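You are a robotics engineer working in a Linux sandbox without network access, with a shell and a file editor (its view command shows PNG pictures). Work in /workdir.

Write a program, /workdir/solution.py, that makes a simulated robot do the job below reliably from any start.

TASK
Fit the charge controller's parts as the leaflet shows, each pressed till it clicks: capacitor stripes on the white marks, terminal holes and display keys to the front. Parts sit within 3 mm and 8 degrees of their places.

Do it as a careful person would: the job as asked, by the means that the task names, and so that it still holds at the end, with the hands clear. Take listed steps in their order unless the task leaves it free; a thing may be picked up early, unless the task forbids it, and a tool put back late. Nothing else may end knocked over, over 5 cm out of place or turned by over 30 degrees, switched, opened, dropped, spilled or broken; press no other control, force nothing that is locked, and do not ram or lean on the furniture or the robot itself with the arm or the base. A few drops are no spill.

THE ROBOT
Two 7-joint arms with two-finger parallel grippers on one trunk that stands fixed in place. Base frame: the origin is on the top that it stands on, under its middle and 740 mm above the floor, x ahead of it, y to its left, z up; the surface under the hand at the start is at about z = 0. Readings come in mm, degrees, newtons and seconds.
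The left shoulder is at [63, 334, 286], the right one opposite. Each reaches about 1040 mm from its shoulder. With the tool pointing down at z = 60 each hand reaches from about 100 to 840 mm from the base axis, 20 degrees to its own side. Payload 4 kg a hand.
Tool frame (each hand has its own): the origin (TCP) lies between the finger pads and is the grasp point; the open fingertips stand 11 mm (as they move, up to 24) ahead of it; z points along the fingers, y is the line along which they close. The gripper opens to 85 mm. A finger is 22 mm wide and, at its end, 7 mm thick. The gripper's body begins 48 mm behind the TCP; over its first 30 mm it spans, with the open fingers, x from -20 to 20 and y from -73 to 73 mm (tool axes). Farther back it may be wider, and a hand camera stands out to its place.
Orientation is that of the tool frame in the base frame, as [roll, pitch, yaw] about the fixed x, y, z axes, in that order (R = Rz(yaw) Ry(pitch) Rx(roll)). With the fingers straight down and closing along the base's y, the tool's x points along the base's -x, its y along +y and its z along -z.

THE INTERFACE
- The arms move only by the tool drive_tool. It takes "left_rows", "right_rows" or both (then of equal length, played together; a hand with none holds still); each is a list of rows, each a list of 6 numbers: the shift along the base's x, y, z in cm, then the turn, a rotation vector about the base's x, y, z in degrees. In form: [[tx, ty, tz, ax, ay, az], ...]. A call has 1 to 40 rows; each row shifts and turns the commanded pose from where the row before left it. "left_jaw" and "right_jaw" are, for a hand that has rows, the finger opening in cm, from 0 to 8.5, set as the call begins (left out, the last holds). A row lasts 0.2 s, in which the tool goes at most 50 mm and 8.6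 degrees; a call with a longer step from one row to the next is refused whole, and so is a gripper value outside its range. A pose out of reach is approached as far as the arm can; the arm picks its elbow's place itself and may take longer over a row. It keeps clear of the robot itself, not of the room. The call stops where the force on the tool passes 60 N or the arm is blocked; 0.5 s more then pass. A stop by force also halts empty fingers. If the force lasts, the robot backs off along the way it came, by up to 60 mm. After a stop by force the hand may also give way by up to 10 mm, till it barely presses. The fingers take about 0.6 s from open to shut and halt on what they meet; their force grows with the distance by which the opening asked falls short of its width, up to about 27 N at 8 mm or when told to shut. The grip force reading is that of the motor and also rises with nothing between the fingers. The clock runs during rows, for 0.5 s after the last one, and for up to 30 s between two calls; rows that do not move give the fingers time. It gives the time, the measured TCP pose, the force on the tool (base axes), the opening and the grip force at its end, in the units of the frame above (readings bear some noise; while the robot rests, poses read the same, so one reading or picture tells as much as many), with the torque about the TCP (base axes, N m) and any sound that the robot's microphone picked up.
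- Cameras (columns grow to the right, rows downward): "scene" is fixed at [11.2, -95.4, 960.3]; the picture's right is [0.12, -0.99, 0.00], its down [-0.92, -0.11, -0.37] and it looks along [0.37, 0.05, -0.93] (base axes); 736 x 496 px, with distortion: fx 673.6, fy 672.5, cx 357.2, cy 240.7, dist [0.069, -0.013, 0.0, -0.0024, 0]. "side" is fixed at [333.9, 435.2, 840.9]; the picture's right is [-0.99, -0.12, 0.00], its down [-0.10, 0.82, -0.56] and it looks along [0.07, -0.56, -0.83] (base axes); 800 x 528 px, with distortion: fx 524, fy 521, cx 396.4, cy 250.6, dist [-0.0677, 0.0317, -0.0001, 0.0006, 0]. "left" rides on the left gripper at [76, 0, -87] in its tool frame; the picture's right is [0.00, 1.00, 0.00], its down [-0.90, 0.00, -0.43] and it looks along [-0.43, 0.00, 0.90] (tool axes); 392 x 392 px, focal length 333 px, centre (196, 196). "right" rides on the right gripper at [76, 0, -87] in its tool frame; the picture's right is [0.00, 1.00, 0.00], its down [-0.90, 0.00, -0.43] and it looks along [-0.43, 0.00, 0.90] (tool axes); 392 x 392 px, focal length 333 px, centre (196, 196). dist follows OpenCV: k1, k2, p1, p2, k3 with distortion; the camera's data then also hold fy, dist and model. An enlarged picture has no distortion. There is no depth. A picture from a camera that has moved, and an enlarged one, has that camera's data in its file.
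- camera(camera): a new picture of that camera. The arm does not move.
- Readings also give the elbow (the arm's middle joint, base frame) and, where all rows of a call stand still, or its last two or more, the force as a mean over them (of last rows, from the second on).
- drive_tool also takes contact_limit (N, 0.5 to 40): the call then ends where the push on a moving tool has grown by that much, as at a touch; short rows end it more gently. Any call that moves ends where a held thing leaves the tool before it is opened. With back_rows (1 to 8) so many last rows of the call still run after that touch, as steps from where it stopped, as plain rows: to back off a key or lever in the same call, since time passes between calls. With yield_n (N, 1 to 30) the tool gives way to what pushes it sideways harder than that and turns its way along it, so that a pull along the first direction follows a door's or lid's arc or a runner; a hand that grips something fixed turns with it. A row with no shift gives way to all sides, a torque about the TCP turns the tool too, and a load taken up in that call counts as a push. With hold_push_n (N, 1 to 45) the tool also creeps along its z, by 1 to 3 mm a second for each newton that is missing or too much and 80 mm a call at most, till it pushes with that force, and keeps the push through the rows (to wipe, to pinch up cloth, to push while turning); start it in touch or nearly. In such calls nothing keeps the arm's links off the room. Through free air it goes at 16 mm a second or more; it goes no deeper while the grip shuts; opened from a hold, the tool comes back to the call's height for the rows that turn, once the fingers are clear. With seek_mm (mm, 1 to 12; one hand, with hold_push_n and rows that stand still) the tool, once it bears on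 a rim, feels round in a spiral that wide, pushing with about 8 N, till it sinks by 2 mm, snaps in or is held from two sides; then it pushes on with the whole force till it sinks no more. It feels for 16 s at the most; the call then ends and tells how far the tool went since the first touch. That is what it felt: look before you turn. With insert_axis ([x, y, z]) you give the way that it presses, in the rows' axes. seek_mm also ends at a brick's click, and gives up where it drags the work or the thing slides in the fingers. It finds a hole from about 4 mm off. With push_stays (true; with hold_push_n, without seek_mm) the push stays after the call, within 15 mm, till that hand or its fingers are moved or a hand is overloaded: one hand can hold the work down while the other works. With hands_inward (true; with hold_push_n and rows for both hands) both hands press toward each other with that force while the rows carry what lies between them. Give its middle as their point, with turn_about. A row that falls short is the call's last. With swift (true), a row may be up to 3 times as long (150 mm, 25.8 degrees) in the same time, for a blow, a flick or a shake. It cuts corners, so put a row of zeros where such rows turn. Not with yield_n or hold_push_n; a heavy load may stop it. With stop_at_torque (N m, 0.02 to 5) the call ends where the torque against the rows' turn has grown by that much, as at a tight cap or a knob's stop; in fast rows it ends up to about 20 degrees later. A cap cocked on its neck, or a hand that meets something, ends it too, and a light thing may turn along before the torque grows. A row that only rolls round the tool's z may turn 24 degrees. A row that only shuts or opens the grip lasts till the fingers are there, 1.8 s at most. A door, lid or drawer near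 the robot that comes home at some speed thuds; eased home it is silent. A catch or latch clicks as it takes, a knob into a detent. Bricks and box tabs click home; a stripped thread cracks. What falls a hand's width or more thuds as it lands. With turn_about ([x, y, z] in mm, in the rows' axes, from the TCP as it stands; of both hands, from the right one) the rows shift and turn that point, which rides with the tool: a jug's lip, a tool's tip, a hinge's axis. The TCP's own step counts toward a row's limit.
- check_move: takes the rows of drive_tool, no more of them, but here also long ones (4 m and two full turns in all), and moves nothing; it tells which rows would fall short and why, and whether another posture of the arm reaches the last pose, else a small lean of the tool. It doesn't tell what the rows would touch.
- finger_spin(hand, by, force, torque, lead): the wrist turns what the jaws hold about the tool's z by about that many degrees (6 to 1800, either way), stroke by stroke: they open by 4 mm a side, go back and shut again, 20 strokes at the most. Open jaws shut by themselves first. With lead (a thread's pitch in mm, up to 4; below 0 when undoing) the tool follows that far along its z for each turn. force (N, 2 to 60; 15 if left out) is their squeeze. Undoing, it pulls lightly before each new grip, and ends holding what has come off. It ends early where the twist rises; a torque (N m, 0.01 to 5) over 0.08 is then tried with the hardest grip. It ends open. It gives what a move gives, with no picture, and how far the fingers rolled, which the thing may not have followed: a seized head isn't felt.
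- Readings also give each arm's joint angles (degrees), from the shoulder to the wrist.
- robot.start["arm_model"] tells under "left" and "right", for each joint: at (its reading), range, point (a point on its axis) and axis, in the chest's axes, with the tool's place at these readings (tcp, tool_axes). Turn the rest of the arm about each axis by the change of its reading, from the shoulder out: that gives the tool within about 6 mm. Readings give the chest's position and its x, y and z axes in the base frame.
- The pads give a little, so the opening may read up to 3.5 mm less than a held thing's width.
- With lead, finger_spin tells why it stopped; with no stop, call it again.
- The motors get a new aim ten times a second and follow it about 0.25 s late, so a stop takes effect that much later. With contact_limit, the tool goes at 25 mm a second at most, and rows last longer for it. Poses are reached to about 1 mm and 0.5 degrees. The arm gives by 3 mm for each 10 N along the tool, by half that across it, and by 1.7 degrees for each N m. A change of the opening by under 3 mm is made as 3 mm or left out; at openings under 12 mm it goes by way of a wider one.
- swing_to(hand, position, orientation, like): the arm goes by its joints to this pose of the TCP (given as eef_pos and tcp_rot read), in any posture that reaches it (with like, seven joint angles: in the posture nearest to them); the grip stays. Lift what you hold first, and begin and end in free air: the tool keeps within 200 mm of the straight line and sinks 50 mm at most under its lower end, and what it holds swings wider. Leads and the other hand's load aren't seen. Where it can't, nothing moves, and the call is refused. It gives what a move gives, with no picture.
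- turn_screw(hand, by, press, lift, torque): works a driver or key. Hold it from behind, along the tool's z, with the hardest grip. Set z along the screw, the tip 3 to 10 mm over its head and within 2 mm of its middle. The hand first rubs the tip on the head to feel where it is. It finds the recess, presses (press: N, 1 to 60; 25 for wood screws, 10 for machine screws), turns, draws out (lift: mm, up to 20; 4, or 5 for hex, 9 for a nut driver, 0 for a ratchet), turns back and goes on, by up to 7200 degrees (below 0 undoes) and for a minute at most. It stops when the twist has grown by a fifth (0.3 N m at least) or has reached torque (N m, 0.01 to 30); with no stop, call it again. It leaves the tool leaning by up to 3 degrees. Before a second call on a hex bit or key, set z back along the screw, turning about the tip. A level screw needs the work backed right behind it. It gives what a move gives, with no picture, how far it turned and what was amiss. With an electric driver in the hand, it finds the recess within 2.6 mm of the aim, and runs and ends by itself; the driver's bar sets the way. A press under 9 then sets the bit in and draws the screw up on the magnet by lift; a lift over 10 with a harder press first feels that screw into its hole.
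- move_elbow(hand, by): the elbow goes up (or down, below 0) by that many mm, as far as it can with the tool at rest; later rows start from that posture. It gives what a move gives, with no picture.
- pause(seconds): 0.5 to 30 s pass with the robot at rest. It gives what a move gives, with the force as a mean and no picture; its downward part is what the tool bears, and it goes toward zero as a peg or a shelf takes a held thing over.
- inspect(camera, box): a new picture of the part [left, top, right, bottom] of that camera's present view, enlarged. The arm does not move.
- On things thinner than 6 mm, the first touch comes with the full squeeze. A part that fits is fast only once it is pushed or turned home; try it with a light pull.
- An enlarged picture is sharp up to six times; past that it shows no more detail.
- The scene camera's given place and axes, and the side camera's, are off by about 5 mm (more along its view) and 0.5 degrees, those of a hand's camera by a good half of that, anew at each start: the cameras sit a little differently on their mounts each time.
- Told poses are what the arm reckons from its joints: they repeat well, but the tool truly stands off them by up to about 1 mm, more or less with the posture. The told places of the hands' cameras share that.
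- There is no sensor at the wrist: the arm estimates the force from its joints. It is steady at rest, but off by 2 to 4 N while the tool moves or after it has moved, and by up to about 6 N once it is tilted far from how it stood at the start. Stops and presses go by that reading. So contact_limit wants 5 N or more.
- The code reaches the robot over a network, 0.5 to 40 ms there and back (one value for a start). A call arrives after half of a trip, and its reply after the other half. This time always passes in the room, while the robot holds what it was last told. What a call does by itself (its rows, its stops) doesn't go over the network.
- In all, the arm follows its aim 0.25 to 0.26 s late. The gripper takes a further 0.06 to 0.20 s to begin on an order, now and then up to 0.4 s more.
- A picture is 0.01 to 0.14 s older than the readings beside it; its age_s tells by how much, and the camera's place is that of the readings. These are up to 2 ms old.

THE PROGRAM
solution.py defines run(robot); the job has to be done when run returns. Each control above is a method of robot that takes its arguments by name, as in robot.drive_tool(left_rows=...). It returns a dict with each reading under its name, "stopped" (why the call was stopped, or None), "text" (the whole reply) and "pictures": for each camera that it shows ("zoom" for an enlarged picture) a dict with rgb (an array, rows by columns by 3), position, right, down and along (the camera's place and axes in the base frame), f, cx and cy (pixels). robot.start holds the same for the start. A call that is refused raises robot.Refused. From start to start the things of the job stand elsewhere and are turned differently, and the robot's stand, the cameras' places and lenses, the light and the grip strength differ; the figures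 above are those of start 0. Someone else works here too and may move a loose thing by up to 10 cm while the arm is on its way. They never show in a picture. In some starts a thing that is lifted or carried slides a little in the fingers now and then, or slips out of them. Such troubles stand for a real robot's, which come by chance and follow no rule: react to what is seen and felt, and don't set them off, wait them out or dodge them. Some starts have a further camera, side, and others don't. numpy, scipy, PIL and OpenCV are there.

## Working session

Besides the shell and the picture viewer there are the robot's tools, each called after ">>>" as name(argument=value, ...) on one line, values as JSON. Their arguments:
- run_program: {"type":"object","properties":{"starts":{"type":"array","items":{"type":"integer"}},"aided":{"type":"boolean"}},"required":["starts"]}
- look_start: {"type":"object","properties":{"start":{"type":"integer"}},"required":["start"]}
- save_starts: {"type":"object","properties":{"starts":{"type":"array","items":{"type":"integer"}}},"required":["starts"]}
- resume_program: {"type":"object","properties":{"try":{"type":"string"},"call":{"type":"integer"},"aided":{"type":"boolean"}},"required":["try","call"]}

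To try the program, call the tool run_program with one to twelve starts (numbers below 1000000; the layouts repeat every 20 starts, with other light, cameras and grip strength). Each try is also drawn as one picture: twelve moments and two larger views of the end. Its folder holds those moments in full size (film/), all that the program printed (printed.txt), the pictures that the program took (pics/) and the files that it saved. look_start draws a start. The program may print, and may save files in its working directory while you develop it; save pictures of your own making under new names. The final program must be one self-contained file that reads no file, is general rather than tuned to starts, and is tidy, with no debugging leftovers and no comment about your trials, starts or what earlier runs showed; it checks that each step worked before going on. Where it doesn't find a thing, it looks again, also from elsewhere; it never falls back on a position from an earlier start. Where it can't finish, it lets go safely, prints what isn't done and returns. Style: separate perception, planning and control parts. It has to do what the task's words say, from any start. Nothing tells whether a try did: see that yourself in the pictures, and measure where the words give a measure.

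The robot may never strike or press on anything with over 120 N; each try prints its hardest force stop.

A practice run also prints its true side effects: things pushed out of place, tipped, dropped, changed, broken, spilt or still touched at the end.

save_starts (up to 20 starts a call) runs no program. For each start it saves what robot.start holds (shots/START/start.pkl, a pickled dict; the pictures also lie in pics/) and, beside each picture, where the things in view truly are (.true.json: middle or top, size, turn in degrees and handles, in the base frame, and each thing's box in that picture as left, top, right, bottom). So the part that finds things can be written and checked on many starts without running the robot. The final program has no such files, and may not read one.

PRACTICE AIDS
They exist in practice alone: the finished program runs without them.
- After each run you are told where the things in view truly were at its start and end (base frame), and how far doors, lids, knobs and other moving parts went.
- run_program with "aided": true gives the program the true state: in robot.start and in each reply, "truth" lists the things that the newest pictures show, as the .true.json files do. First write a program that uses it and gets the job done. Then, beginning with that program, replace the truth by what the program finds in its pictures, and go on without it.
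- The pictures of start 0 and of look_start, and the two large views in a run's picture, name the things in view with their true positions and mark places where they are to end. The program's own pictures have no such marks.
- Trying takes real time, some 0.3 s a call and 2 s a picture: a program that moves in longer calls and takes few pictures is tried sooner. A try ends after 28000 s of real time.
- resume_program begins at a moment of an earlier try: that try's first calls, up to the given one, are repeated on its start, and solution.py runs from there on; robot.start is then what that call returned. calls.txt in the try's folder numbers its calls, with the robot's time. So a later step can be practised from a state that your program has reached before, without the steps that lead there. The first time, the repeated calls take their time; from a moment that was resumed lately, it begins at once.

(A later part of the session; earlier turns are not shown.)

```bash
cd /workdir && cat src/32_search.py src/33_calib.py src/33_ground.py src/33_loose.py src/34_bench.py
```

```text
def level_grid(middle, radius, cell):
    """The points of a level square round `middle`: rows run along y, columns along x."""
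    steps = np.arange(-int(radius / cell), int(radius / cell) + 1) * cell
    x, y = np.meshgrid(steps, steps)
    return np.stack([x, y, np.zeros_like(x)], axis=-1) + middle


def flattened(view, grid, cell):
    """The picture as it falls on a level grid; what it doesn't show is taken as table."""
    pixels = view.project(grid)
    blur = 0.4 * cell * view.focal[0] / np.linalg.norm(grid.mean(axis=(0, 1)) - view.eye)
    colours = cv2.remap(cv2.GaussianBlur(view.rgb, (0, 0), max(blur, 0.3)), pixels.astype(np.float32), None,
                        cv2.INTER_LINEAR)
    colours[~view.inside(pixels)] = TABLE
    return colours


def likeness(colours):
    """Colours in the form in which they are compared: brightness counts less than hue."""
    return cv2.GaussianBlur((np.sqrt(colours) * 12 @ OPPONENT).astype(np.float32), (0, 0), 0.7)


def search(view, placed, middle, radius, headings, cell, margin=8.0):
    """Finds the level pose, within `radius` of `middle`, at which a group of shapes looks most like the picture.

    Gives the correlation and the pose.
    """
    middle = np.asarray(middle, float)
    size = max(np.abs(carry(pose, shape.edges[:, 0])[:, :2]).max() for shape, pose in placed) * 1.42 + margin
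    window, area = level_grid(middle, size, cell), level_grid(middle, int(size / cell) * cell + radius, cell)
    picture = likeness(flattened(view, area, cell))
    rays = unit(window - view.eye).reshape(-1, 3)
    rim = cv2.getStructuringElement(cv2.MORPH_ELLIPSE, (2 * int(margin / cell) + 1,) * 2)
    best = -1.0, shift(*middle)
    for angle in headings:
        pose = shift(*middle) @ turn(z=angle)
        colours, number = Scene([(shape, pose @ at) for shape, at in placed]).paint(view.eye, rays)
        mask = cv2.dilate((number >= 0).reshape(window.shape[:2]).astype(np.uint8), rim)
        scores = correlation(picture, likeness(colours.reshape(window.shape)), mask)
        row, column = np.unravel_index(scores.argmax(), scores.shape)
        if scores[row, column] > best[0]:
            half = len(window) // 2
            best = float(scores[row, column]), shift(*area[row + half, column + half]) @ turn(z=angle)
    return best


def correlation(picture, template, mask):
    """The normalised correlation of a masked template; flat regions score low."""
    mask = mask.astype(np.float32)
    count = mask.sum()
    template = (template - (template * mask[..., None]).sum(axis=(0, 1)) / count) * mask[..., None]
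    power = float((template ** 2).sum())
    spread = cv2.matchTemplate((picture ** 2).sum(axis=2), mask, cv2.TM_CCORR)
    for channel in cv2.split(picture):
        spread -= cv2.matchTemplate(channel, mask, cv2.TM_CCORR) ** 2 / count
    return cv2.matchTemplate(picture, template, cv2.TM_CCORR) / np.sqrt(power * np.maximum(spread, 0.25 * power))


def locate(view, placed, middle, radius, headings):
    """A coarse search for a large thing, then a finer one."""
    _, pose = search(view, placed, middle, radius, headings, 4.0, 12.0)
    return search(view, placed, pose[:3, 3], 8.0, heading(pose) + np.arange(-6, 6.1, 1.5), 2.0)


def calibrate(views, board):
    """Finds how a hand's camera truly sits on its mount, from pictures of the board in several postures.

    Gives the camera's correction, the board's pose and the least support of any picture.
    """
    fits = []
    for view in views:
        _, guess = search(view, [(BOARD, np.eye(4))], board[:3, 3], 20.0, heading(board) + np.arange(-3, 3.1, 1.5), 1.5)
        fits.append(fit_pose([view], BOARD, guess, (8, 8, 8, 1, 1, 2), reaches=(3.0, 2.0, 1.0, 0.5)))
    start = shift(*fits[0].pose[:2, 3], BOARD_HEIGHT) @ turn(z=heading(fits[0].pose))

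    def misfit(values):
        correction, pose = nudge(values[:6]), start @ nudge(values[6:])
        rows = [values / (3, 3, 5, 0.3, 0.3, 0.3, 20, 20, 0.7, 0.05, 0.05, 5)]
        for view, fit in zip(views, fits):
            seen = view.told @ correction @ inverse(view.pose) @ fit.pose
            rows.append(offset(pose, seen) / (0.25, 0.25, 0.25, 0.12, 0.12, 0.05))
        return np.concatenate(rows)

    values = least_squares(misfit, np.zeros(12), loss="soft_l1", f_scale=2.0).x
    return nudge(values[:6]), start @ nudge(values[6:]), min(fit.support for fit in fits)



def disc(radius):
    return cv2.getStructuringElement(cv2.MORPH_ELLIPSE, (2 * int(radius) + 1,) * 2)


def is_table(colours):
    """Which colours have the hue of the table, in light or in shade."""
    red, green, blue = np.moveaxis(colours + 3, -1, 0)
    return (red < 0.3 * (green + blue)) & (np.abs(np.log(blue / green)) < 0.3) & (green > 15)


MAP_CORNER, MAP_SIZE = np.array([-100, -800]), np.array([1000, 1600])


class Ground:
    """Where the pictures have shown bare table. Anything else that isn't part of the job is in the way."""

    CELL, LOW, TALL = 5, 55.0, 500.0

    def __init__(self):
        x, y = np.meshgrid(*(np.arange(0, size, self.CELL) + self.CELL / 2 for size in MAP_SIZE))
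        self.grid = np.stack([x + MAP_CORNER[0], y + MAP_CORNER[1], np.zeros_like(x)], axis=-1)
        self.bare = np.zeros(x.shape, bool)

    def note(self, view):
        pixels = view.project(self.grid)
        self.bare |= view.inside(pixels) & is_table(view.sample(pixels))

    def is_bare(self, places):
        x, y = np.moveaxis(np.clip(places[..., :2] - MAP_CORNER, 0, MAP_SIZE - 1) // self.CELL, -1, 0).astype(int)
        return self.bare[y, x]

    def heights(self, known):
        """For each cell, how high a strange thing may stand there: narrow ones are taken as low."""
        free = cv2.morphologyEx(self.bare.astype(np.uint8), cv2.MORPH_OPEN, disc(1))
        for shape, pose in known:
            corners = (carry(pose, shape.corners) - self.grid[0, 0])[:, :2] / self.CELL
            hull = cv2.convexHull(np.round(corners).astype(np.int32))
            cv2.fillConvexPoly(free, hull, 1)
            cv2.polylines(free, [hull], True, 1, 5)
        low, tall = (cv2.morphologyEx(1 - free, cv2.MORPH_OPEN, disc(radius)) for radius in (2, 8))
        return np.maximum(low * self.LOW, tall * self.TALL).astype(np.float32)


def affinity(colours, others):
    """How alike colours are, from 0 to 1. Light and shade count little."""
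    first, second = ((each + 10) @ OPPONENT for each in (colours, others))
    hue = first[..., 1:] / first[..., :1] - second[..., 1:] / second[..., :1]
    return 1 / (1 + 36 * dot(hue, hue) + 1.4 * np.log(first[..., 0] / second[..., 0]) ** 2)


def grain(colours):
    """A picture's edges as vectors of twice their angle, so that light on dark counts as dark on light."""
    smooth = likeness(colours)
    right, down = (cv2.Sobel(smooth, -1, *order, scale=1 / 8) for order in ((1, 0), (0, 1)))
    power = dot(right, right) + dot(down, down) + 4.0
    return np.dstack([dot(right, right) - dot(down, down), 2 * dot(right, down)]) / power[..., None]


def facing(point, eye):
    """The frame at a point whose z axis goes to the eye."""
    sight = unit(eye - point)
    return shift(*point) @ turn(*unit(np.cross(UP, sight)) * np.degrees(np.arccos(sight[2])))


class Album:
    """How a kind of part looks from all sides: its edges, and where it shows each of its colours."""

    EYE, BACKDROP, CHANCE = 200 * UP, (255, 0, 255), 0.2

    def __init__(self, kind):
        self.kind, corners = kind, kind.shape.corners
        self.middle = (corners.min(axis=0) + corners.max(axis=0)) / 2
        self.radius = length(corners - self.middle).max()
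        self.cell = max(1.0, self.radius / 16)
        self.half = int(self.radius / self.cell) + 3
        self.palette = np.unique(kind.shape.colours, axis=0)
        pictures, poses = [], []
        for tilt in np.arange(0, 181, 22.5):
            for roll in np.linspace(0, 360, max(4 * round(4 * np.sin(np.radians(tilt))), 1), endpoint=False):
                pose = turn(x=tilt) @ turn(z=roll)
                layers = self.portrait(pose)
                for angle in range(0, 360, 10):
                    warp = cv2.getRotationMatrix2D((2 * self.half,) * 2, -angle, 1.0) / 2
                    picture = cv2.warpAffine(layers, warp, (2 * self.half + 1,) * 2, flags=cv2.INTER_NEAREST)
                    picture[..., :2] = picture[..., :2] @ turn(z=2 * angle)[:2, :2].T
                    pictures.append(picture)
                    poses.append(turn(z=angle) @ pose)
        self.pictures, self.poses = np.array(pictures), np.array(poses)
        self.colour = self.palette[self.pictures[..., 2:].sum(axis=(0, 1, 2)).argmax()]
        self.dues = 0.3 * (self.pictures[..., :2] ** 2).sum(axis=(1, 2, 3))

    def plane(self, margin):
        return level_grid(np.zeros(3), (self.half + margin + 0.1) * self.cell, self.cell / 2)

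    def portrait(self, pose):
        """The part's edges and the patches of its colours, seen from above when it is turned to that pose."""
        plane, scene = self.plane(0), Scene([(self.kind.shape, pose @ shift(*-self.middle))])
        _, number, normal = scene.cast(self.EYE, unit(plane - self.EYE).reshape(-1, 3))
        paints = np.where(number[:, None] < 0, self.BACKDROP, scene.colours[number]).reshape(plane.shape)
        shading = (0.9 + normal @ (0.1, 0.15, 0.1)).reshape(*plane.shape[:2], 1)
        patches = [(paints == paint).all(axis=2) for paint in self.palette]
        return cv2.GaussianBlur(np.dstack([grain(paints * shading), *patches]).astype(np.float32), (0, 0), 1.0)

    def match(self, view, frame, known, reach):
        """How well a view agrees with each picture, at each shift of up to `reach` cells in a frame's plane."""
        plane = carry(frame, self.plane(reach))
        colours = flattened(view, plane, self.cell / 2)
        behind = known.paint(view.eye, unit(plane - view.eye).reshape(-1, 3))[0].reshape(plane.shape)
        usual = np.maximum(affinity(colours, behind), self.CHANCE)
        odds = [0.15 * np.tanh(np.log(affinity(colours, paint) / usual)) for paint in self.palette]
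        layers = cv2.GaussianBlur(np.dstack([grain(colours), *odds]).astype(np.float32), (0, 0), 1.5)[::2, ::2]
        windows = np.lib.stride_tricks.sliding_window_view(layers, self.pictures.shape[1:])
        scores = self.pictures.reshape(len(self.poses), -1) @ windows.reshape((2 * reach + 1) ** 2, -1).T
        return (scores - self.dues[:, None]).reshape(-1, 2 * reach + 1, 2 * reach + 1)

    def spot(self, view, ray, known, reach):
        """The best agreement near a line of sight, and where the part's middle would then be."""
        distance = min(known.cast(view.eye, ray[None])[0][0], view.eye[2] / -ray[2])
        frame = facing(view.eye + ray * (distance - 10), view.eye)
        scores = self.match(view, frame, known, reach).max(axis=0)
        row, column = np.array(np.unravel_index(scores.argmax(), scores.shape)) - reach
        return scores.max(), carry(frame, (column * self.cell, row * self.cell, 0))

    def guesses(self, views, point, known, count=3):
        """The poses near a point, in different attitudes, that agree best with all the views together."""
        reach, steps = int(16 / self.cell), lattice((-8, 8), (-8, 8), (-14, 16), 1.2 * self.cell)
        frames = [facing(point, view.eye) for view in views]
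        poses, total = frames[0] @ self.poses, 0.0
        for view, frame in zip(views, frames):
            own, seen = (Rotation.from_matrix(each[:, :3, :3]).as_quat() for each in (self.poses, inverse(frame) @ poses))
            column, row = np.clip(np.round(steps @ frame[:3, :2] / self.cell).astype(int) + reach, 0, 2 * reach).T
            total += self.match(view, frame, known, reach)[np.abs(seen @ own.T).argmax(axis=1)][:, row, column]
        chosen, axes = [], [2] if self.kind.round else [0, 1, 2]
        for index in np.argsort(-total.max(axis=1))[:400]:
            pose = shift(*steps[total[index].argmax()]) @ poses[index] @ shift(*-self.middle)
            new = all(np.abs(np.diag(inverse(pose) @ other)[axes]).min() < 0.87 for other in chosen)
            if new and len(chosen) < count and not known.buries(self.kind.shape, pose):
                chosen.append(pose)
        return chosen


def sightings(view, album, bench, fingers, near):
    """The places where a hand's picture may show a part that isn't accounted for, the likeliest first."""
    known = Scene([fingers, *bench.things()])
    pixels = np.dstack(np.meshgrid(*(np.arange(0, size, 2.0) for size in view.size)))
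    rays, colours = view.rays(pixels), view.sample(pixels)
    behind, things = (np.array(rows) for rows in zip(*(known.paint(view.eye, row) for row in rays)))
    places = view.eye - rays * (view.eye[2] / rays[..., 2:])
    familiar = (things > 0) | bench.ground.is_bare(places)
    colours *= np.median(behind[familiar].sum(axis=1) / (colours[familiar].sum(axis=1) + 1))
    hue = affinity(colours, 0.9 * album.colour)
    odd_colours = np.maximum(hue - np.maximum(affinity(colours, behind), album.CHANCE), 0)
    odd_edges = np.maximum(length(grain(colours)) - cv2.dilate(length(grain(behind)), disc(1)), 0)
    hidden = cv2.dilate((things == 0).astype(np.uint8), disc(6))
    evidence = (odd_colours + hue * odd_edges) * np.where(familiar, 1, 0.2) * (1 - hidden)
    blur = album.radius / 8 * view.focal[0] / view.eye[2]
    evidence = cv2.GaussianBlur(evidence, (0, 0), blur) / (1 + (length(places - near) / 120) ** 2)
    peaks = np.argwhere((evidence == cv2.dilate(evidence, disc(3 * blur))) & (evidence > 0.003))
    peaks = sorted(map(tuple, peaks), key=lambda peak: -evidence[peak])[:12]
    spots = [(evidence[peak], *album.spot(view, rays[peak], known, 8)) for peak in peaks]
    return [point for _, _, point in sorted(spots, key=lambda spot: -spot[0] * max(spot[1], 10))]


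def resemblance(views, shape, pose, others):
    """How well a shape at that pose agrees with the pictures, in its pattern of light and dark and in its colours."""
    corners, scene, results = carry(pose, shape.corners), Scene([(shape, pose), *others]), []
    middle = corners.mean(axis=0)
    for view in views:
        plane = carry(facing(middle, view.eye), level_grid(np.zeros(3), length(corners - middle).max(), 0.5))
        painted, things = scene.paint(view.eye, unit(plane - view.eye).reshape(-1, 3))
        own = cv2.erode((things == 0).reshape(plane.shape[:2]).astype(np.uint8), disc(1)) > 0
        pictures = painted.reshape(plane.shape), flattened(view, plane, 0.5)
        if own.sum() > 50:
            model, seen = (tones - tones.mean(axis=0) for tones in (likeness(each)[own] for each in pictures))
            power = (dot(model, model).mean() + 9) * (dot(seen, seen).mean() + 9)
            results.append((dot(model, seen).mean() / np.sqrt(power), affinity(*pictures)[own].mean()))
    return np.mean(results or [(0, 0)], axis=0)


def find_loose(views, album, point, others):
    """The pose of a part that lies near a point in any attitude, or None. The first view is the one from above."""
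    kind, known, middle = album.kind, Scene(others), shift(z=album.kind.size[2] / 2)

    def best(guesses):
        fits = [fit_pose(views, kind.shape, guess, (3, 3, 3, 8, 8, 8), others, (2.5, 1.5, 1.0, 0.5)) for guess in guesses]
        return max(fits, key=lambda fit: fit.support + 0.5 * resemblance(views, kind.shape, fit.pose, others)[0])

    def turned(pose, turns):
        return [pose @ middle @ each @ inverse(middle) for each in turns]

    _, point = album.spot(views[0], unit(point - views[0].eye), known, 5)
    guesses = album.guesses(views, point, known)
    if not guesses:
        return None
    fit = best(guesses)
    if fit.support < 0.7:
        fit = best(turned(fit.pose, [turn(*axis) for axis in np.r_[[(0, 0, 0)], np.eye(3), -np.eye(3)] * 10]))
    rolls = np.arange(0, kind.period, 30 if kind.round else 180)
    fit = best(turned(fit.pose, [turn(x=flip) @ turn(z=roll) for flip in (0, 180) for roll in rolls]))
    pattern, colouring = resemblance(views, kind.shape, fit.pose, others)
    note("loose", kind.middle(fit.pose), lean(fit.pose), heading(fit.pose), fit.support, fit.extent, pattern, colouring)
    whole = sum(Outline(view, kind.shape, fit.pose, Scene([(kind.shape, fit.pose)])).expected.sum() for view in views)
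    plausible = fit.support > 0.42 and fit.extent > 0.5 * whole and pattern > 0.15 and colouring > 0.25
    return fit.pose if plausible and not known.buries(kind.shape, fit.pose) else None

@dataclass(eq=False)
class Fixture:
    """The board or a tray, with the arm on whose side it stands."""
    name: str
    shape: Shape
    side: str
    pose: np.ndarray


@dataclass(eq=False)
class Site:
    """A seat on the board or a slot in a tray."""
    fixture: Fixture
    place: np.ndarray

    @property
    def pose(self):
        return self.fixture.pose @ self.place


@dataclass(eq=False)
class Part:
    """A part, the slot that it came in and its seat. It stands in a site, is loose at a pose, or is to be sought."""
    kind: Kind
    slot: Site
    seat: Site
    site: Site = None
    loose: np.ndarray = None
    last: np.ndarray = None
    clicked: bool = False
    misses: tuple = ()

    @property
    def pose(self):
        return self.site.pose if self.site else self.loose

    @property
    def seated(self):
        return self.site is not None and self.site.fixture is self.seat.fixture

    @property
    def fitted(self):
        return self.seated and self.clicked

    def lose(self, last):
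        self.site, self.loose, self.last = None, None, last

    def settle(self, pose):
        """Notes where it was seen: in its seat, in its slot, or loose."""
        self.site, self.loose = None, pose
        for home, period in ((self.seat, self.kind.period), (self.slot, 180)):
            for angle in range(0, 360, period):
                site = Site(home.fixture, home.place @ turn(z=angle))
                x, y, z, *_, roll = offset(site.pose, pose)
                plain = self.kind.round and self.kind.period < 360
                if np.hypot(x, y) < 2 and z < self.kind.lead - 1.2 and lean(pose) < 8 and (plain or abs(roll) < 8):
                    self.site = site
        self.clicked &= self.seated and pose[2, 3] < self.seat.pose[2, 3] + 1.5


class Bench:
    """What is known of the board, the trays and the parts."""

    def __init__(self):
        self.board = Fixture("board", BOARD, "left", None)
        self.trays = [Fixture(f"{side} tray", tray_shape(packing), side, None)
                      for side, packing in zip(("left", "right"), PACKING)]
        slots = [(kind, Site(tray, shift(x, y) @ turn(z=angle)))
                 for tray, packing in zip(self.trays, PACKING) for kind, x, y, angle in packing]
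        self.parts = []
        for kind, place in LEAFLET:
            _, slot = slots.pop([packed for packed, _ in slots].index(kind))
            self.parts.append(Part(kind, slot, Site(self.board, shift(*place)), slot))
        self.ground = Ground()

    def contents(self, fixture):
        """A fixture and the parts that stand in it, in its own frame."""
        return [(fixture.shape, np.eye(4))] + [(part.kind.shape, part.site.place) for part in self.parts
                                               if part.site and part.site.fixture is fixture]

    def things(self, *but):
        """Each shape on the bench with its pose, leaving out some."""
        return ([(each.shape, each.pose) for each in (self.board, *self.trays) if each not in but] +
                [(part.kind.shape, part.pose) for part in self.parts if part not in but and part.pose is not None])


def find_fixture(view, contents, middle, radius, headings):
    """A fixture's pose in a hand's picture, from its own edges and those of the parts in it."""
    _, guess = locate(view, contents, middle, radius, headings)
    whole = Shape([replace(solid, pose=pose @ solid.pose) for shape, pose in contents for solid in shape.solids], 2.0)
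    guess = best_trial([view], whole, guess, trials(guess, span(4, 1), span(4, 1), 0, 0, 0, span(2, 1)), [], 0.7)
    return fit_pose([view], whole, guess, (3, 3, 0.1, 0.05, 0.05, 2), reaches=(2.0, 1.0, 0.7))


def find_again(view, fixture, others):
    """A fixture's pose in a picture from just over it, if it has hardly moved."""
    near = trials(fixture.pose, span(3, 0.6), span(3, 0.6), 0, 0, 0, 0)
    start = best_trial([view], fixture.shape, fixture.pose, near, others)
    return fit_pose([view], fixture.shape, start, (1, 1, 1, 0.03, 0.03, 0.1), others, (1.5, 0.7, 0.5))


def likelier(plain, bold, margin=0.08):
    """Of two fits the first, unless the second is clearly better."""
    return bold if bold.support > plain.support + margin else plain


def find_near(views, kind, guess, others, reach):
    """A part that lies as `guess` has it, though it may have been shifted by `reach` and turned a little."""
    swivel = 0.5 if kind.round and abs(guess[2, 2]) > 0.98 else 3.0
    spread = (3, 3, 0.3 * len(views) ** 2, 0.01, 0.01, swivel)
    near = trials(guess, span(reach, 0.8), span(reach, 0.8), 0, 0, 0, span(swivel, 3))
    starts = guess, best_trial(views[-1:], kind.shape, guess, near, others)
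    return likelier(*(fit_pose(views, kind.shape, start, spread, others) for start in starts), margin=0.0)


def find_held(view, kind, held, others):
    """An upright part between the fingers. It was at `held` in the tool's frame, but may have slid or turned since."""
    shape, expected = kind.shape, view.tool @ held
    axes = turn(z=heading(view.tool @ turn(z=90)) + 90)
    roll = 30.0 * (kind.round and kind.period == 360)

    def fit(start, *spread):
        return fit_pose([view], shape, start, spread, others, (0.7, 0.5), axes)

    def seek(start, *ranges):
        return best_trial([view], shape, start, trials(start, *ranges, axes=axes), others, blur=0.3)

    still = fit(expected, 0.03, 0.03, 0.3, 0.05, 0.05, 0.05)
    sunk = seek(expected, 0, 0, np.arange(-9, 4, 0.3), 0, 0, span(roll, 3))
    slid = fit(sunk, 0.03, 0.03, 1.0, 0.05, 0.05, 0.05 + roll / 10)
    tipped = seek(slid.pose, span(3, 0.5), 0, span(2, 0.5), 0, span(12, 2), 0)
    askew = fit(tipped, 1.0, 0.1, 1.0, 0.3, 3.0, 0.05 + roll / 10)
    note("held", still.support, slid.support, askew.support, offset(expected, askew.pose))
    return likelier(likelier(still, slid), askew, 0.12)


def find_proud(view, kind, seat, others):
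    """A part that stands in its seat, though perhaps not home."""
    start = best_trial([view], kind.shape, seat, trials(seat, 0, 0, np.arange(-1, kind.lead + 1, 0.4), 0, 0, 0), others)
    return fit_pose([view], kind.shape, start, (0.5, 0.5, 1, 1, 1, 1), others, (1.5, 1.0, 0.5))
```

```bash
cd /workdir && cat src/40_plan.py src/41_kin.py src/42_grasp.py
```

```text
# ==========================================================================
# Planning
# ==========================================================================

def tool_pose(position, angle, pitch=0.0):
    """Fingers down, the tool's x (the camera's side) towards `angle`; at a pitch of 25 the camera looks straight down."""
    return shift(*position) @ turn(z=angle) @ turn(x=180) @ turn(y=pitch)


def looking_at(point, distance, angle, pitch=0.0):
    """The tool's pose at which its camera has `point` in the middle of the picture."""
    camera = tool_pose((0, 0, 0), angle, pitch) @ CAMERA_MOUNT
    return tool_pose(np.asarray(point) - carry(camera, (0, 0, distance)), angle, pitch)


def path(start, end, step):
    """Poses along the straight way from one to the other."""
    way = offset(start, end)
    count = int(np.ceil(max(length(way[:3]) / step, length(way[3:]) / 8.0, 1)))
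    return [start @ nudge(way * part / count) for part in range(1, count + 1)]


def raised(pose, height):
    """The pose, lifted to that height if it is lower."""
    return shift(z=max(height - pose[2, 3], 0.0)) @ pose


REST = {"left": tool_pose((300, 320, 220), 270), "right": tool_pose((300, -350, 220), 270)}
RAISED = {"left": tool_pose((412, 329, 660), 360, 40), "right": tool_pose((412, -329, 660), 360, 40)}
CALIBRATION_LOOKS = ((260, 270, 25), (210, 270, -5), (240, 360, 10), (210, 450, 0), (260, 450, 25))
REVIEW_LOOK = (240, 270, 0)
TRAVEL_HEIGHT = 125.0
PITCHES = range(-30, 71, 5)

# Where on the bench each fixture is sought, at which headings, and the steps from there to further viewpoints.
REGIONS = {"board": ((330, -50, BOARD_HEIGHT), np.arange(-150, -29, 7.5)),
           "left tray": ((330, 190, TRAY_HEIGHT), np.arange(-180, 1, 7.5)),
           "right tray": ((330, -290, TRAY_HEIGHT), np.arange(-180, 1, 7.5))}
SEARCH_STEPS = ((0, 0, 0), (100, 0, 0), (-100, 0, 0), (0, 90, 0), (0, -90, 0))

# Where a part that meets a rim is tried next, across and along the line on which the fingers close, and how firmly.
FEELERS = ((0, 0, 10), (0, 0, 15), (0.8, 0, 10), (-0.8, 0, 10), (0, 0.6, 10), (0, -0.6, 10),
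           (0, 0, 23), (1.6, 0, 10), (-1.6, 0, 10), (2.4, 0, 10), (-2.4, 0, 10))


def hunting_order(last):
    """Where to look for a lost part, at which headings of the hand, and how many sightings to follow up there."""
    places = sorted((np.array([x, y, 0.0]) for x in (190, 340, 500) for y in (210, -50, -310)),
                    key=lambda place: length(place - last))
    for middles, count in (([last], 3), (places, 2), ([last], 12), (places, 5)):
        for middle, angles in product(middles, ((270, 315), (405, 450))):
            yield middle, angles, count


def side_of(place):
    return "left" if place[1] > -60 else "right"


def overview(point, arm, angles=(270, 315, 360, 405, 450)):
    """A pose from which an arm's camera looks down on the point and a good way round it."""
    poses = [looking_at(point, 340, angle, pitch) for pitch in (20, 5) for angle in angles]
    return min(poses, key=lambda pose: arm.posture(pose)[0] + 0.3 * lean(pose))


def squeezed(kind, held):
    """A part's pose in the tool's frame once the pads have centred it and laid it flat."""
    middle, line = kind.middle(held), held[1, :3]
    if kind.round and abs(line[2]) < 0.72:
        face = unit(line * (1, 1, 0))
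    else:
        face = np.sign(line) * (np.abs(line) == np.abs(line).max())
    swing = np.cross(held[:3, :3] @ unit(face), (0, 1, 0))
    return shift(*middle * (1, 0, 1)) @ turn(*unit(swing) * np.degrees(np.arcsin(length(swing)))) @ shift(*-middle) @ held

def bends(matrix):
    """The two sets of turns about z, y and z that make up a rotation."""
    bend = np.degrees(np.arccos(np.clip(matrix[2, 2], -1, 1)))
    first = np.degrees(np.arctan2(matrix[1, 2], matrix[0, 2]))
    last = heading(inverse(turn(z=first) @ turn(y=bend)) @ matrix)
    return np.array([first, bend, last]), wrapped(np.array([first + 180, -bend, last + 180]))


class Kinematics:
    """An arm's joints: where they put the tool, and which posture suits a pose of the tool."""

    MARGINS = np.array([30, 15, 30, 2.5, 30, 10, 20])
    SIDEWAYS = 100.0

    def __init__(self, model, chest):
        self.angles, self.ranges = np.array(model["at"]), np.array(model["range"])
        self.points, self.axes = np.array(model["point"]) + chest, np.array(model["axis"])
        self.tool = shift(*np.array(model["tcp"]) + chest)
        self.tool[:3, :3] = np.array(model["tool_axes"]).T
        links = self.links(np.zeros(7))
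        joints = [carry(links[i], self.points[i]) for i in (1, 3, 5)] + [self.pose(np.zeros(7))[:3, 3]]
        self.shoulder, (self.upper, self.fore, self.hand) = joints[0], length(np.diff(joints, axis=0))
        self.senses = np.array([np.sign((link[:3, :3] @ axis).sum()) for link, axis in zip(links, self.axes)])

    def links(self, angles):
        links = [np.eye(4)]
        for point, axis, change in zip(self.points, self.axes, angles - self.angles):
            links.append(links[-1] @ shift(*point) @ turn(*axis * change) @ shift(*-point))
        return links

    def pose(self, angles):
        return self.links(angles)[7] @ self.tool

    def outboard(self, points):
        """How far the points stand out beside the room that the robot takes itself."""
        return max(np.abs(np.asarray(points)[..., 1]).max() - abs(self.shoulder[1]) - self.SIDEWAYS, 0.0)

    def solve(self, tool, swivel):
        """The strain and the joint angles for a tool pose, the elbow turned by `swivel` from its highest place."""
        wrist = carry(tool, (0, 0, -self.hand))
        reach, way = length(wrist - self.shoulder), unit(wrist - self.shoulder)
        along = (reach ** 2 + self.upper ** 2 - self.fore ** 2) / (2 * reach)
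        if reach > self.upper + self.fore - 8 or along >= self.upper:
            return np.inf, None
        hinge = turn(*way * swivel)[:3, :3] @ unit(np.cross(UP, way))
        upper = (way * along + np.cross(way, hinge) * np.sqrt(self.upper ** 2 - along ** 2)) / self.upper
        elbow = self.shoulder + upper * self.upper
        frame = np.eye(4)
        frame[:3, :3] = np.c_[np.cross(hinge, upper), hinge, upper]
        fold = np.degrees(np.arccos(np.clip(upper @ unit(wrist - elbow), -1, 1)))
        first = min(bends(frame), key=lambda a: abs(a[0]) + abs(a[2]))
        last = min(bends(inverse(frame @ turn(y=fold)) @ tool @ turn(z=180)), key=lambda a: abs(a[0]))
        angles = np.r_[first, fold, last] * self.senses
        if (np.abs(angles - self.ranges.mean(axis=1)) > np.ptp(self.ranges, axis=1) / 2 - self.MARGINS).any():
            return np.inf, None
        camera = carry(tool, CAMERA_MOUNT[:3, 3] * 0.5)
        strain = (swivel / 25) ** 2 + ((angles[[2, 4, 6]] / (90, 90, 120)) ** 2).sum()
        return strain + (self.outboard([elbow, wrist, camera]) / 10) ** 2, angles

    def posture(self, *tools):
        """The least strain with which the arm takes all these poses, and its joint angles for the first."""
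        best = np.inf, None
        for swivel in sorted(span(45, 15), key=abs):
            if (swivel / 25) ** 2 < best[0]:
                strains, angles = zip(*(self.solve(tool, swivel) for tool in tools))
                if max(strains) < best[0]:
                    best = max(strains), angles[0]
        return best

    def dip(self, start, end):
        """How far the tool sinks under its lower end while the joints go from one posture to the other."""
        heights = [self.pose(start + (end - start) * share)[2, 3] for share in np.linspace(0, 1, 9)]
        return min(heights[0], heights[-1]) - min(heights)


class Relief:
    """How high the things on the bench stand, with a margin round each. One part may be left out."""

    def __init__(self, bench, but=None):
        cells = np.zeros(MAP_SIZE[::-1], np.float32)
        hulls = [carry(pose, hull) for shape, pose in bench.things(but) for hull in shape.hulls]
        for hull in sorted(hulls, key=lambda points: points[:, 2].max()):
            outline = cv2.convexHull(np.round((hull[:, :2] - MAP_CORNER) * 16).astype(np.int32))
            cv2.fillConvexPoly(cells, outline, max(float(hull[:, 2].max()), 0.0), shift=4)
        strange = cv2.resize(bench.ground.heights(bench.things()), tuple(MAP_SIZE), interpolation=cv2.INTER_NEAREST)
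        self.cells = np.maximum(cv2.dilate(cells, disc(1)), strange)

    def heights(self, points):
        x, y = np.clip(np.round(points[..., :2] - MAP_CORNER).astype(int), 0, MAP_SIZE - 1).T
        return self.cells[y, x].T

    def clearance(self, points):
        return float((points[:, 2] - self.heights(points)).min())

    def admits(self, tool, width, opening):
        """Whether the hand touches nothing at that pose, while its fingers go between these two openings."""
        return self.clearance(carry(tool, hand_points(round(width), round(opening)))) > 0.3

    def clearings(self, middle, count=5):
        """Places on the table, round a point, with the most room about them."""
        room = cv2.distanceTransform((self.cells <= 0).astype(np.uint8), cv2.DIST_L2, 5)
        places = lattice((-200, 100), (-300, 300), (0, 0), 20)[::2] + middle * (1, 1, 0)
        x, y = np.clip(np.round(places[:, :2] - MAP_CORNER).astype(int), 0, MAP_SIZE - 1).T
        chosen = []
        for index in np.argsort(0.05 * length(places - middle) - np.minimum(room[y, x], 75)):
            if room[y[index], x[index]] > 35 and all(length(places[index] - other) > 95 for other in chosen):
                chosen.append(places[index])
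        return chosen[:count]


@lru_cache(maxsize=None)
def hand_points(width, opening):
    """Points that fill the hand, in the tool's frame, while its fingers go between these two openings."""
    tip, inner, outer = fingertip(width), width / 2, opening / 2
    finger = np.concatenate([lattice((-11, 11), (inner, outer + 7), (tip - 37, tip), 3),
                             lattice((-8, 8), (outer + 7, outer + 14), (tip - 37, tip - 9), 4),
                             lattice((-20, 20), (inner, outer + 36), (-60, tip - 40), 8)])
    return np.concatenate([finger, finger * (1, -1, 1), lattice((-40, 40), (-48, 48), (-140, -78), 16),
                           lattice((-20, 20), (-48, 48), (-78, -48), 12), lattice((40, 105), (-24, 24), (-125, -75), 10),
                           lattice((-46, 46), (-46, 46), (-350, -140), 23)])


def viewpoints(point, relief, arm, count):
    """Poses from which an arm's camera sees a point: from above first, then aslant from different sides."""
    options = []
    for angle, pitch in product(range(0, 360, 45), (25, 10, -10, 55)):
        tool = looking_at(point, 180, angle, pitch)
        sight = (tool @ CAMERA_MOUNT)[:3, 2]
        tool = shift(*sight * min((TRAVEL_HEIGHT - tool[2, 3]) / sight[2], 0.0)) @ tool
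        strain, angles = arm.posture(tool)
        if strain < 30 and relief.admits(tool, 85, 85):
            options.append((tool, sight, strain, angles))
    chosen = []

    def merit(option):
        _, sight, strain, angles = option
        if not chosen:
            return -2 * length(sight + UP) - 0.03 * strain
        apart = min(length(sight - other[1]) for other in chosen)
        return apart - 0.01 * strain - 0.0005 * np.abs(angles - chosen[-1][3]).max()

    while options and len(chosen) < count:
        chosen.append(options.pop(int(np.argmax([merit(option) for option in options]))))
    return [option[0] for option in chosen]


@dataclass
class Grasp:
    """A way to hold a part.

    tool: its pose in the part's frame as the fingers close. held: the part's
    pose in the tool's frame once they have. width: of the part between the
    pads. extent: of all of it along that line. true: the squeeze hardly turns
    it. firm: it also bears a press.
    """
    tool: np.ndarray
    held: np.ndarray
    width: float
    extent: float
    true: bool
    firm: bool
    cost: float


def closing_lines(kind, pose):
    """The directions in a part's frame, level enough as it lies, along which fingers can grip it; with their costs."""
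    if not kind.round:
        lines = [(np.eye(3)[0], 0.0)] if kind is DISPLAY else [(np.eye(3)[0], 6.0), (np.eye(3)[1], 0.0)]
    elif abs(pose[2, 2]) > 0.98:
        lines = [(turn(z=angle)[:3, 1], abs(angle) / 45) for angle in range(-75, 91, 15)]
    else:
        lines = [(unit(np.cross(pose[2, :3], UP)), 0.0)]
    return [(line, cost) for line, cost in lines + [(UP, 30.0)] if abs(pose[2, :3] @ line) < 0.72]


def flanks(kind, held):
    """What the pads meet of a part at that pose in the tool's frame.

    Gives the places (x, z) on a 1 mm grid, and for each pad how far the part
    stands out there and whether it is flat to the pad.
    """
    corners = carry(held, kind.shape.corners)
    x, z = np.meshgrid(*(np.arange(corners[:, axis].min() + 0.4, corners[:, axis].max(), 1.0) for axis in (0, 2)))
    places, scene, sides = np.c_[x.ravel(), z.ravel()], Scene([(kind.shape, held)]), []
    for side in (1, -1):
        eyes = np.insert(places, 1, 100 * side, axis=1)
        distance, _, normals = scene.cast(eyes, np.tile((0.0, -side, 0.0), (len(eyes), 1)))
        sides.append((100 - distance, normals[:, 1] * side > 0.96))
    hit = np.isfinite(sides[0][0])
    return places[hit], np.array([out[hit] for out, _ in sides]), np.array([flat[hit] for _, flat in sides])


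def grasps(kind, pose):
    """The ways to take a part as it lies, the best first. What stands round it is not considered."""
    middle, upright = kind.middle(pose), lean(pose) < 4
    lowest = pose[2, 3] + kind.tips if upright else carry(pose, kind.shape.corners)[:, 2].min() + 1.2
    alongs, heights = np.reshape(np.meshgrid(span(18, 1.5), lowest - middle[2] + np.array([0, 2, 4, 7, 10, 14])), (2, -1))
    found = []
    for (line, price), sense in product(closing_lines(kind, pose), (1, -1)):
        way = pose[:3, :3] @ line * sense
        frame = tool_pose(middle, np.degrees(np.arctan2(way[0], -way[1])))
        lying = inverse(frame) @ pose
        level = squeezed(kind, lying)
        places, outs, flats = flanks(kind, level)
        extent = 2 * np.abs(carry(lying, kind.shape.corners)[:, 1]).max()
        for pitch in PITCHES:
            axes = turn(y=pitch)[:3, :3][::2, ::2]
            ends = np.c_[alongs, -heights - 11 * abs(axes[0, 1])]
            across, ahead = np.moveaxis((places - ends[:, None]) @ axes, -1, 0)
            under = (np.abs(across) < 11.5) & (ahead < 0.5)
            outermost = np.where(under[:, None], outs, -99.0).max(axis=2)
            touch = flats & (outs > outermost[..., None] - 0.6) & ((np.abs(across) < 10.5) & (ahead < -0.5))[:, None]
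            areas = touch.sum(axis=2)
            for index in np.flatnonzero((areas.min(axis=1) >= 8) & (np.abs(np.diff(outermost)[:, 0]) < 1.5)):
                area, width = areas[index].min(), outermost[index].sum()
                centres = touch[index] @ places / areas[index, :, None]
                if length(centres[0] - centres[1]) < 3:
                    tool = shift(ends[index, 0], 0, ends[index, 1]) @ turn(y=pitch) @ shift(z=-fingertip(width))
                    margin = np.abs(across[index] @ touch[index, 0] / areas[index, 0])
                    cost = (price + (pitch / 12) ** 2 + 150 / area + heights[index] - heights[0] +
                            (centres[0, 0] / 2) ** 2 + (margin / 4) ** 2 + (alongs[index] / 10) ** 2 + (way[2] * 10) ** 2)
                    true = abs(way[2]) < 0.15
                    found.append(Grasp(inverse(lying) @ tool, inverse(tool) @ level, width, extent,
                                       true, true and area >= 20, cost))
    return sorted(found, key=lambda grasp: grasp.cost)


def attitudes(kind, pose):
    """How a part can lie on the table: squarely as it lies now, then tipped onto a side, the steadiest first."""
    axis = np.abs(pose[2, :3]).argmax()
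    down = unit(pose[2, :3] * (1, 1, 0)) if kind.round and axis < 2 else np.eye(3)[axis] * np.sign(pose[2, axis])
    swing = np.cross(pose[:3, :3] @ down, UP)
    flat = turn(*unit(swing) * np.degrees(np.arcsin(length(swing)))) @ pose
    lines = [line for line, _ in closing_lines(kind, flat)][::3 if kind.round else 1] if axis == 2 else []

    def wobble(attitude):
        corners, middle = carry(attitude, kind.shape.corners), carry(attitude, kind.shape.corners.mean(axis=0))
        feet = corners[corners[:, 2] < corners[:, 2].min() + 1.5]
        return length((feet.mean(axis=0) - middle)[:2]) + (middle[2] - feet[:, 2].min()) / 2

    return [flat, *sorted((flat @ turn(*line * angle) for line in lines for angle in (90, -90)), key=wobble)]


@dataclass
class Plan:
    """An arm, its grasp, how far it opens for it, and the pose to which it brings the part."""
    side: str
    grasp: Grasp
    opening: float
    goal: np.ndarray
    cost: float


def is_foreign(arm, place):
    """Whether a place lies well on the other arm's side."""
    return (place[1] + 60) * np.sign(arm.shoulder[1]) < -110


def before(tool):
    """The pose from which the hand looks at what it is going to take."""
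    return raised(tool @ shift(z=-75), TRAVEL_HEIGHT)


def is_steep(tool):
    """Whether the fingers point down enough, and close nearly level, for work on the bench."""
    pitch = np.degrees(np.arctan2(tool[2, 0], -tool[2, 2]))
    return abs(tool[2, 1]) < 0.2 and PITCHES[0] - 3 < pitch < PITCHES[-1] + 3


class Planner:
    """Finds the moves for one part, among the other things as they stand."""

    def __init__(self, bench, part, arms):
        self.bench, self.part, self.kind, self.arms = bench, part, part.kind, arms
        self.relief, self.strains = Relief(bench, part), {}

    def strain(self, side, tool):
        """How hard it is for an arm to come to that pose from above; remembered for poses that are alike."""
        key = side, *np.round(tool[:3, :3], 1).flat, *np.round(tool[:3, 3] / 25)
        if key not in self.strains:
            arm = self.arms[side]
            strain = arm.posture(before(tool), raised(tool, TRAVEL_HEIGHT), tool)[0]
            self.strains[key] = strain + 25 * is_foreign(arm, tool[:3, 3]) if strain < 60 else np.inf
        return self.strains[key]

    def deliveries(self, grasp, goals):
        """The arms and goals to which a grasp can bring the part, with their costs."""
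        for goal in goals:
            tool = goal @ inverse(grasp.held)
            if is_steep(tool) and self.relief.admits(tool, grasp.width, grasp.width + 5):
                for side in self.arms:
                    yield side, goal, self.strain(side, tool) + ((180 - lean(tool)) / 20) ** 2

    def move(self, pose, ways, goals):
        """The easiest plan that takes the part at a pose in one of these ways to one of the goals, or None."""
        best = None
        for grasp in ways:
            if best and grasp.cost > best.cost - 2:
                break
            tool = pose @ grasp.tool
            gap = next((gap for gap in (12, 5) if self.relief.admits(tool, grasp.width, grasp.extent + gap)), None)
            for side, goal, cost in self.deliveries(grasp, goals if gap else ()):
                cost += grasp.cost + 12 / gap + self.strain(side, tool)
                if cost < (best.cost if best else np.inf):
                    best = Plan(side, grasp, grasp.extent + gap, goal, cost)
        return best

    def stops(self, attitude):
        """Poses in which the part can be laid down on open table, turned about the vertical from that one."""
        level = shift(*-self.kind.middle(attitude)) @ attitude
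        level = shift(z=-carry(level, self.kind.shape.corners)[:, 2].min()) @ level
        return [shift(*place) @ turn(z=angle) @ level
                for place in self.relief.clearings(self.bench.board.pose[:3, 3]) for angle in range(0, 360, 30)]

    def lay_aside(self, ways, homes):
        """A plan that lays the part on open table, if possible so that the next move can take it to one of `homes`."""
        pose = self.part.pose
        flat, *tipped = attitudes(self.kind, pose)
        for attitude in (flat, *tipped):
            stops = self.stops(attitude)
            onward = (way for way in grasps(self.kind, stops[0] if stops else attitude)
                      if any(cost < np.inf for _, _, cost in self.deliveries(way, homes)))
            onward = list(islice(onward, 40))[::4]
            plan = self.move(pose, ways, [stop for stop in stops if self.move(stop, onward, homes)])
            if plan:
                return plan
        return self.move(pose, ways, [stop for stop in self.stops(flat) if length(stop[:3, 3] - pose[:3, 3]) > 50])

    def next_move(self):
        """The next move on the part's way to its seat, or None; and the fixture in which it ends, or None.

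        A part that lies badly goes by way of its slot, or is first laid down elsewhere.
        """
        pose, seat, slot = self.part.pose, self.part.seat, self.part.slot
        seats, slots = self.kind.turns(seat.pose), [slot.pose, slot.pose @ turn(z=180)]
        ways = [way for way in grasps(self.kind, pose)
                if all(length(offset(way.held, miss) / (2, 2, 2, 12, 12, 12)) > 1 for miss in self.part.misses)]
        routes = (([way for way in ways if way.firm], seats, seat.fixture),
                  ([way for way in ways if way.true and not self.part.site], slots, slot.fixture),
                  ([way for way in ways if way.true], seats, seat.fixture))
        for choice, goals, fixture in routes:
            plan = self.move(pose, choice, goals)
            if plan:
                return plan, fixture
        return self.lay_aside(ways, seats + slots), None

    def riddance(self, side, tool, held, width):
        """A pose in which an arm can lay down the part that it holds so: on open table, or else where it is."""
        grasp, pose = Grasp(inverse(held), held, width, width, False, False, 0.0), tool @ held
        flat, *tipped = attitudes(self.kind, pose)
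        for attitude in (*tipped, flat):
            options = [option for option in self.deliveries(grasp, self.stops(attitude)) if option[0] == side]
            _, goal, cost = min(options, key=lambda option: option[2], default=(side, None, np.inf))
            if cost < np.inf:
                return goal
        return shift(z=-self.relief.clearance(carry(pose, self.kind.shape.corners))) @ pose

    def press(self):
        """The side and the tool's pose for pressing on the part's top with shut fingers, or None."""
        top = carry(self.part.pose, (0, 0, self.kind.size[2] + fingertip(0)))
        tools = [tool_pose(top, heading(self.part.pose) + angle) for angle in range(0, 360, 45)]
        options = [(side, tool) for side in self.arms for tool in tools
                   if self.relief.admits(shift(z=-2) @ tool, 0, 0) and self.strain(side, tool) < np.inf]
        return min(options, key=lambda option: self.strain(*option), default=None)
```

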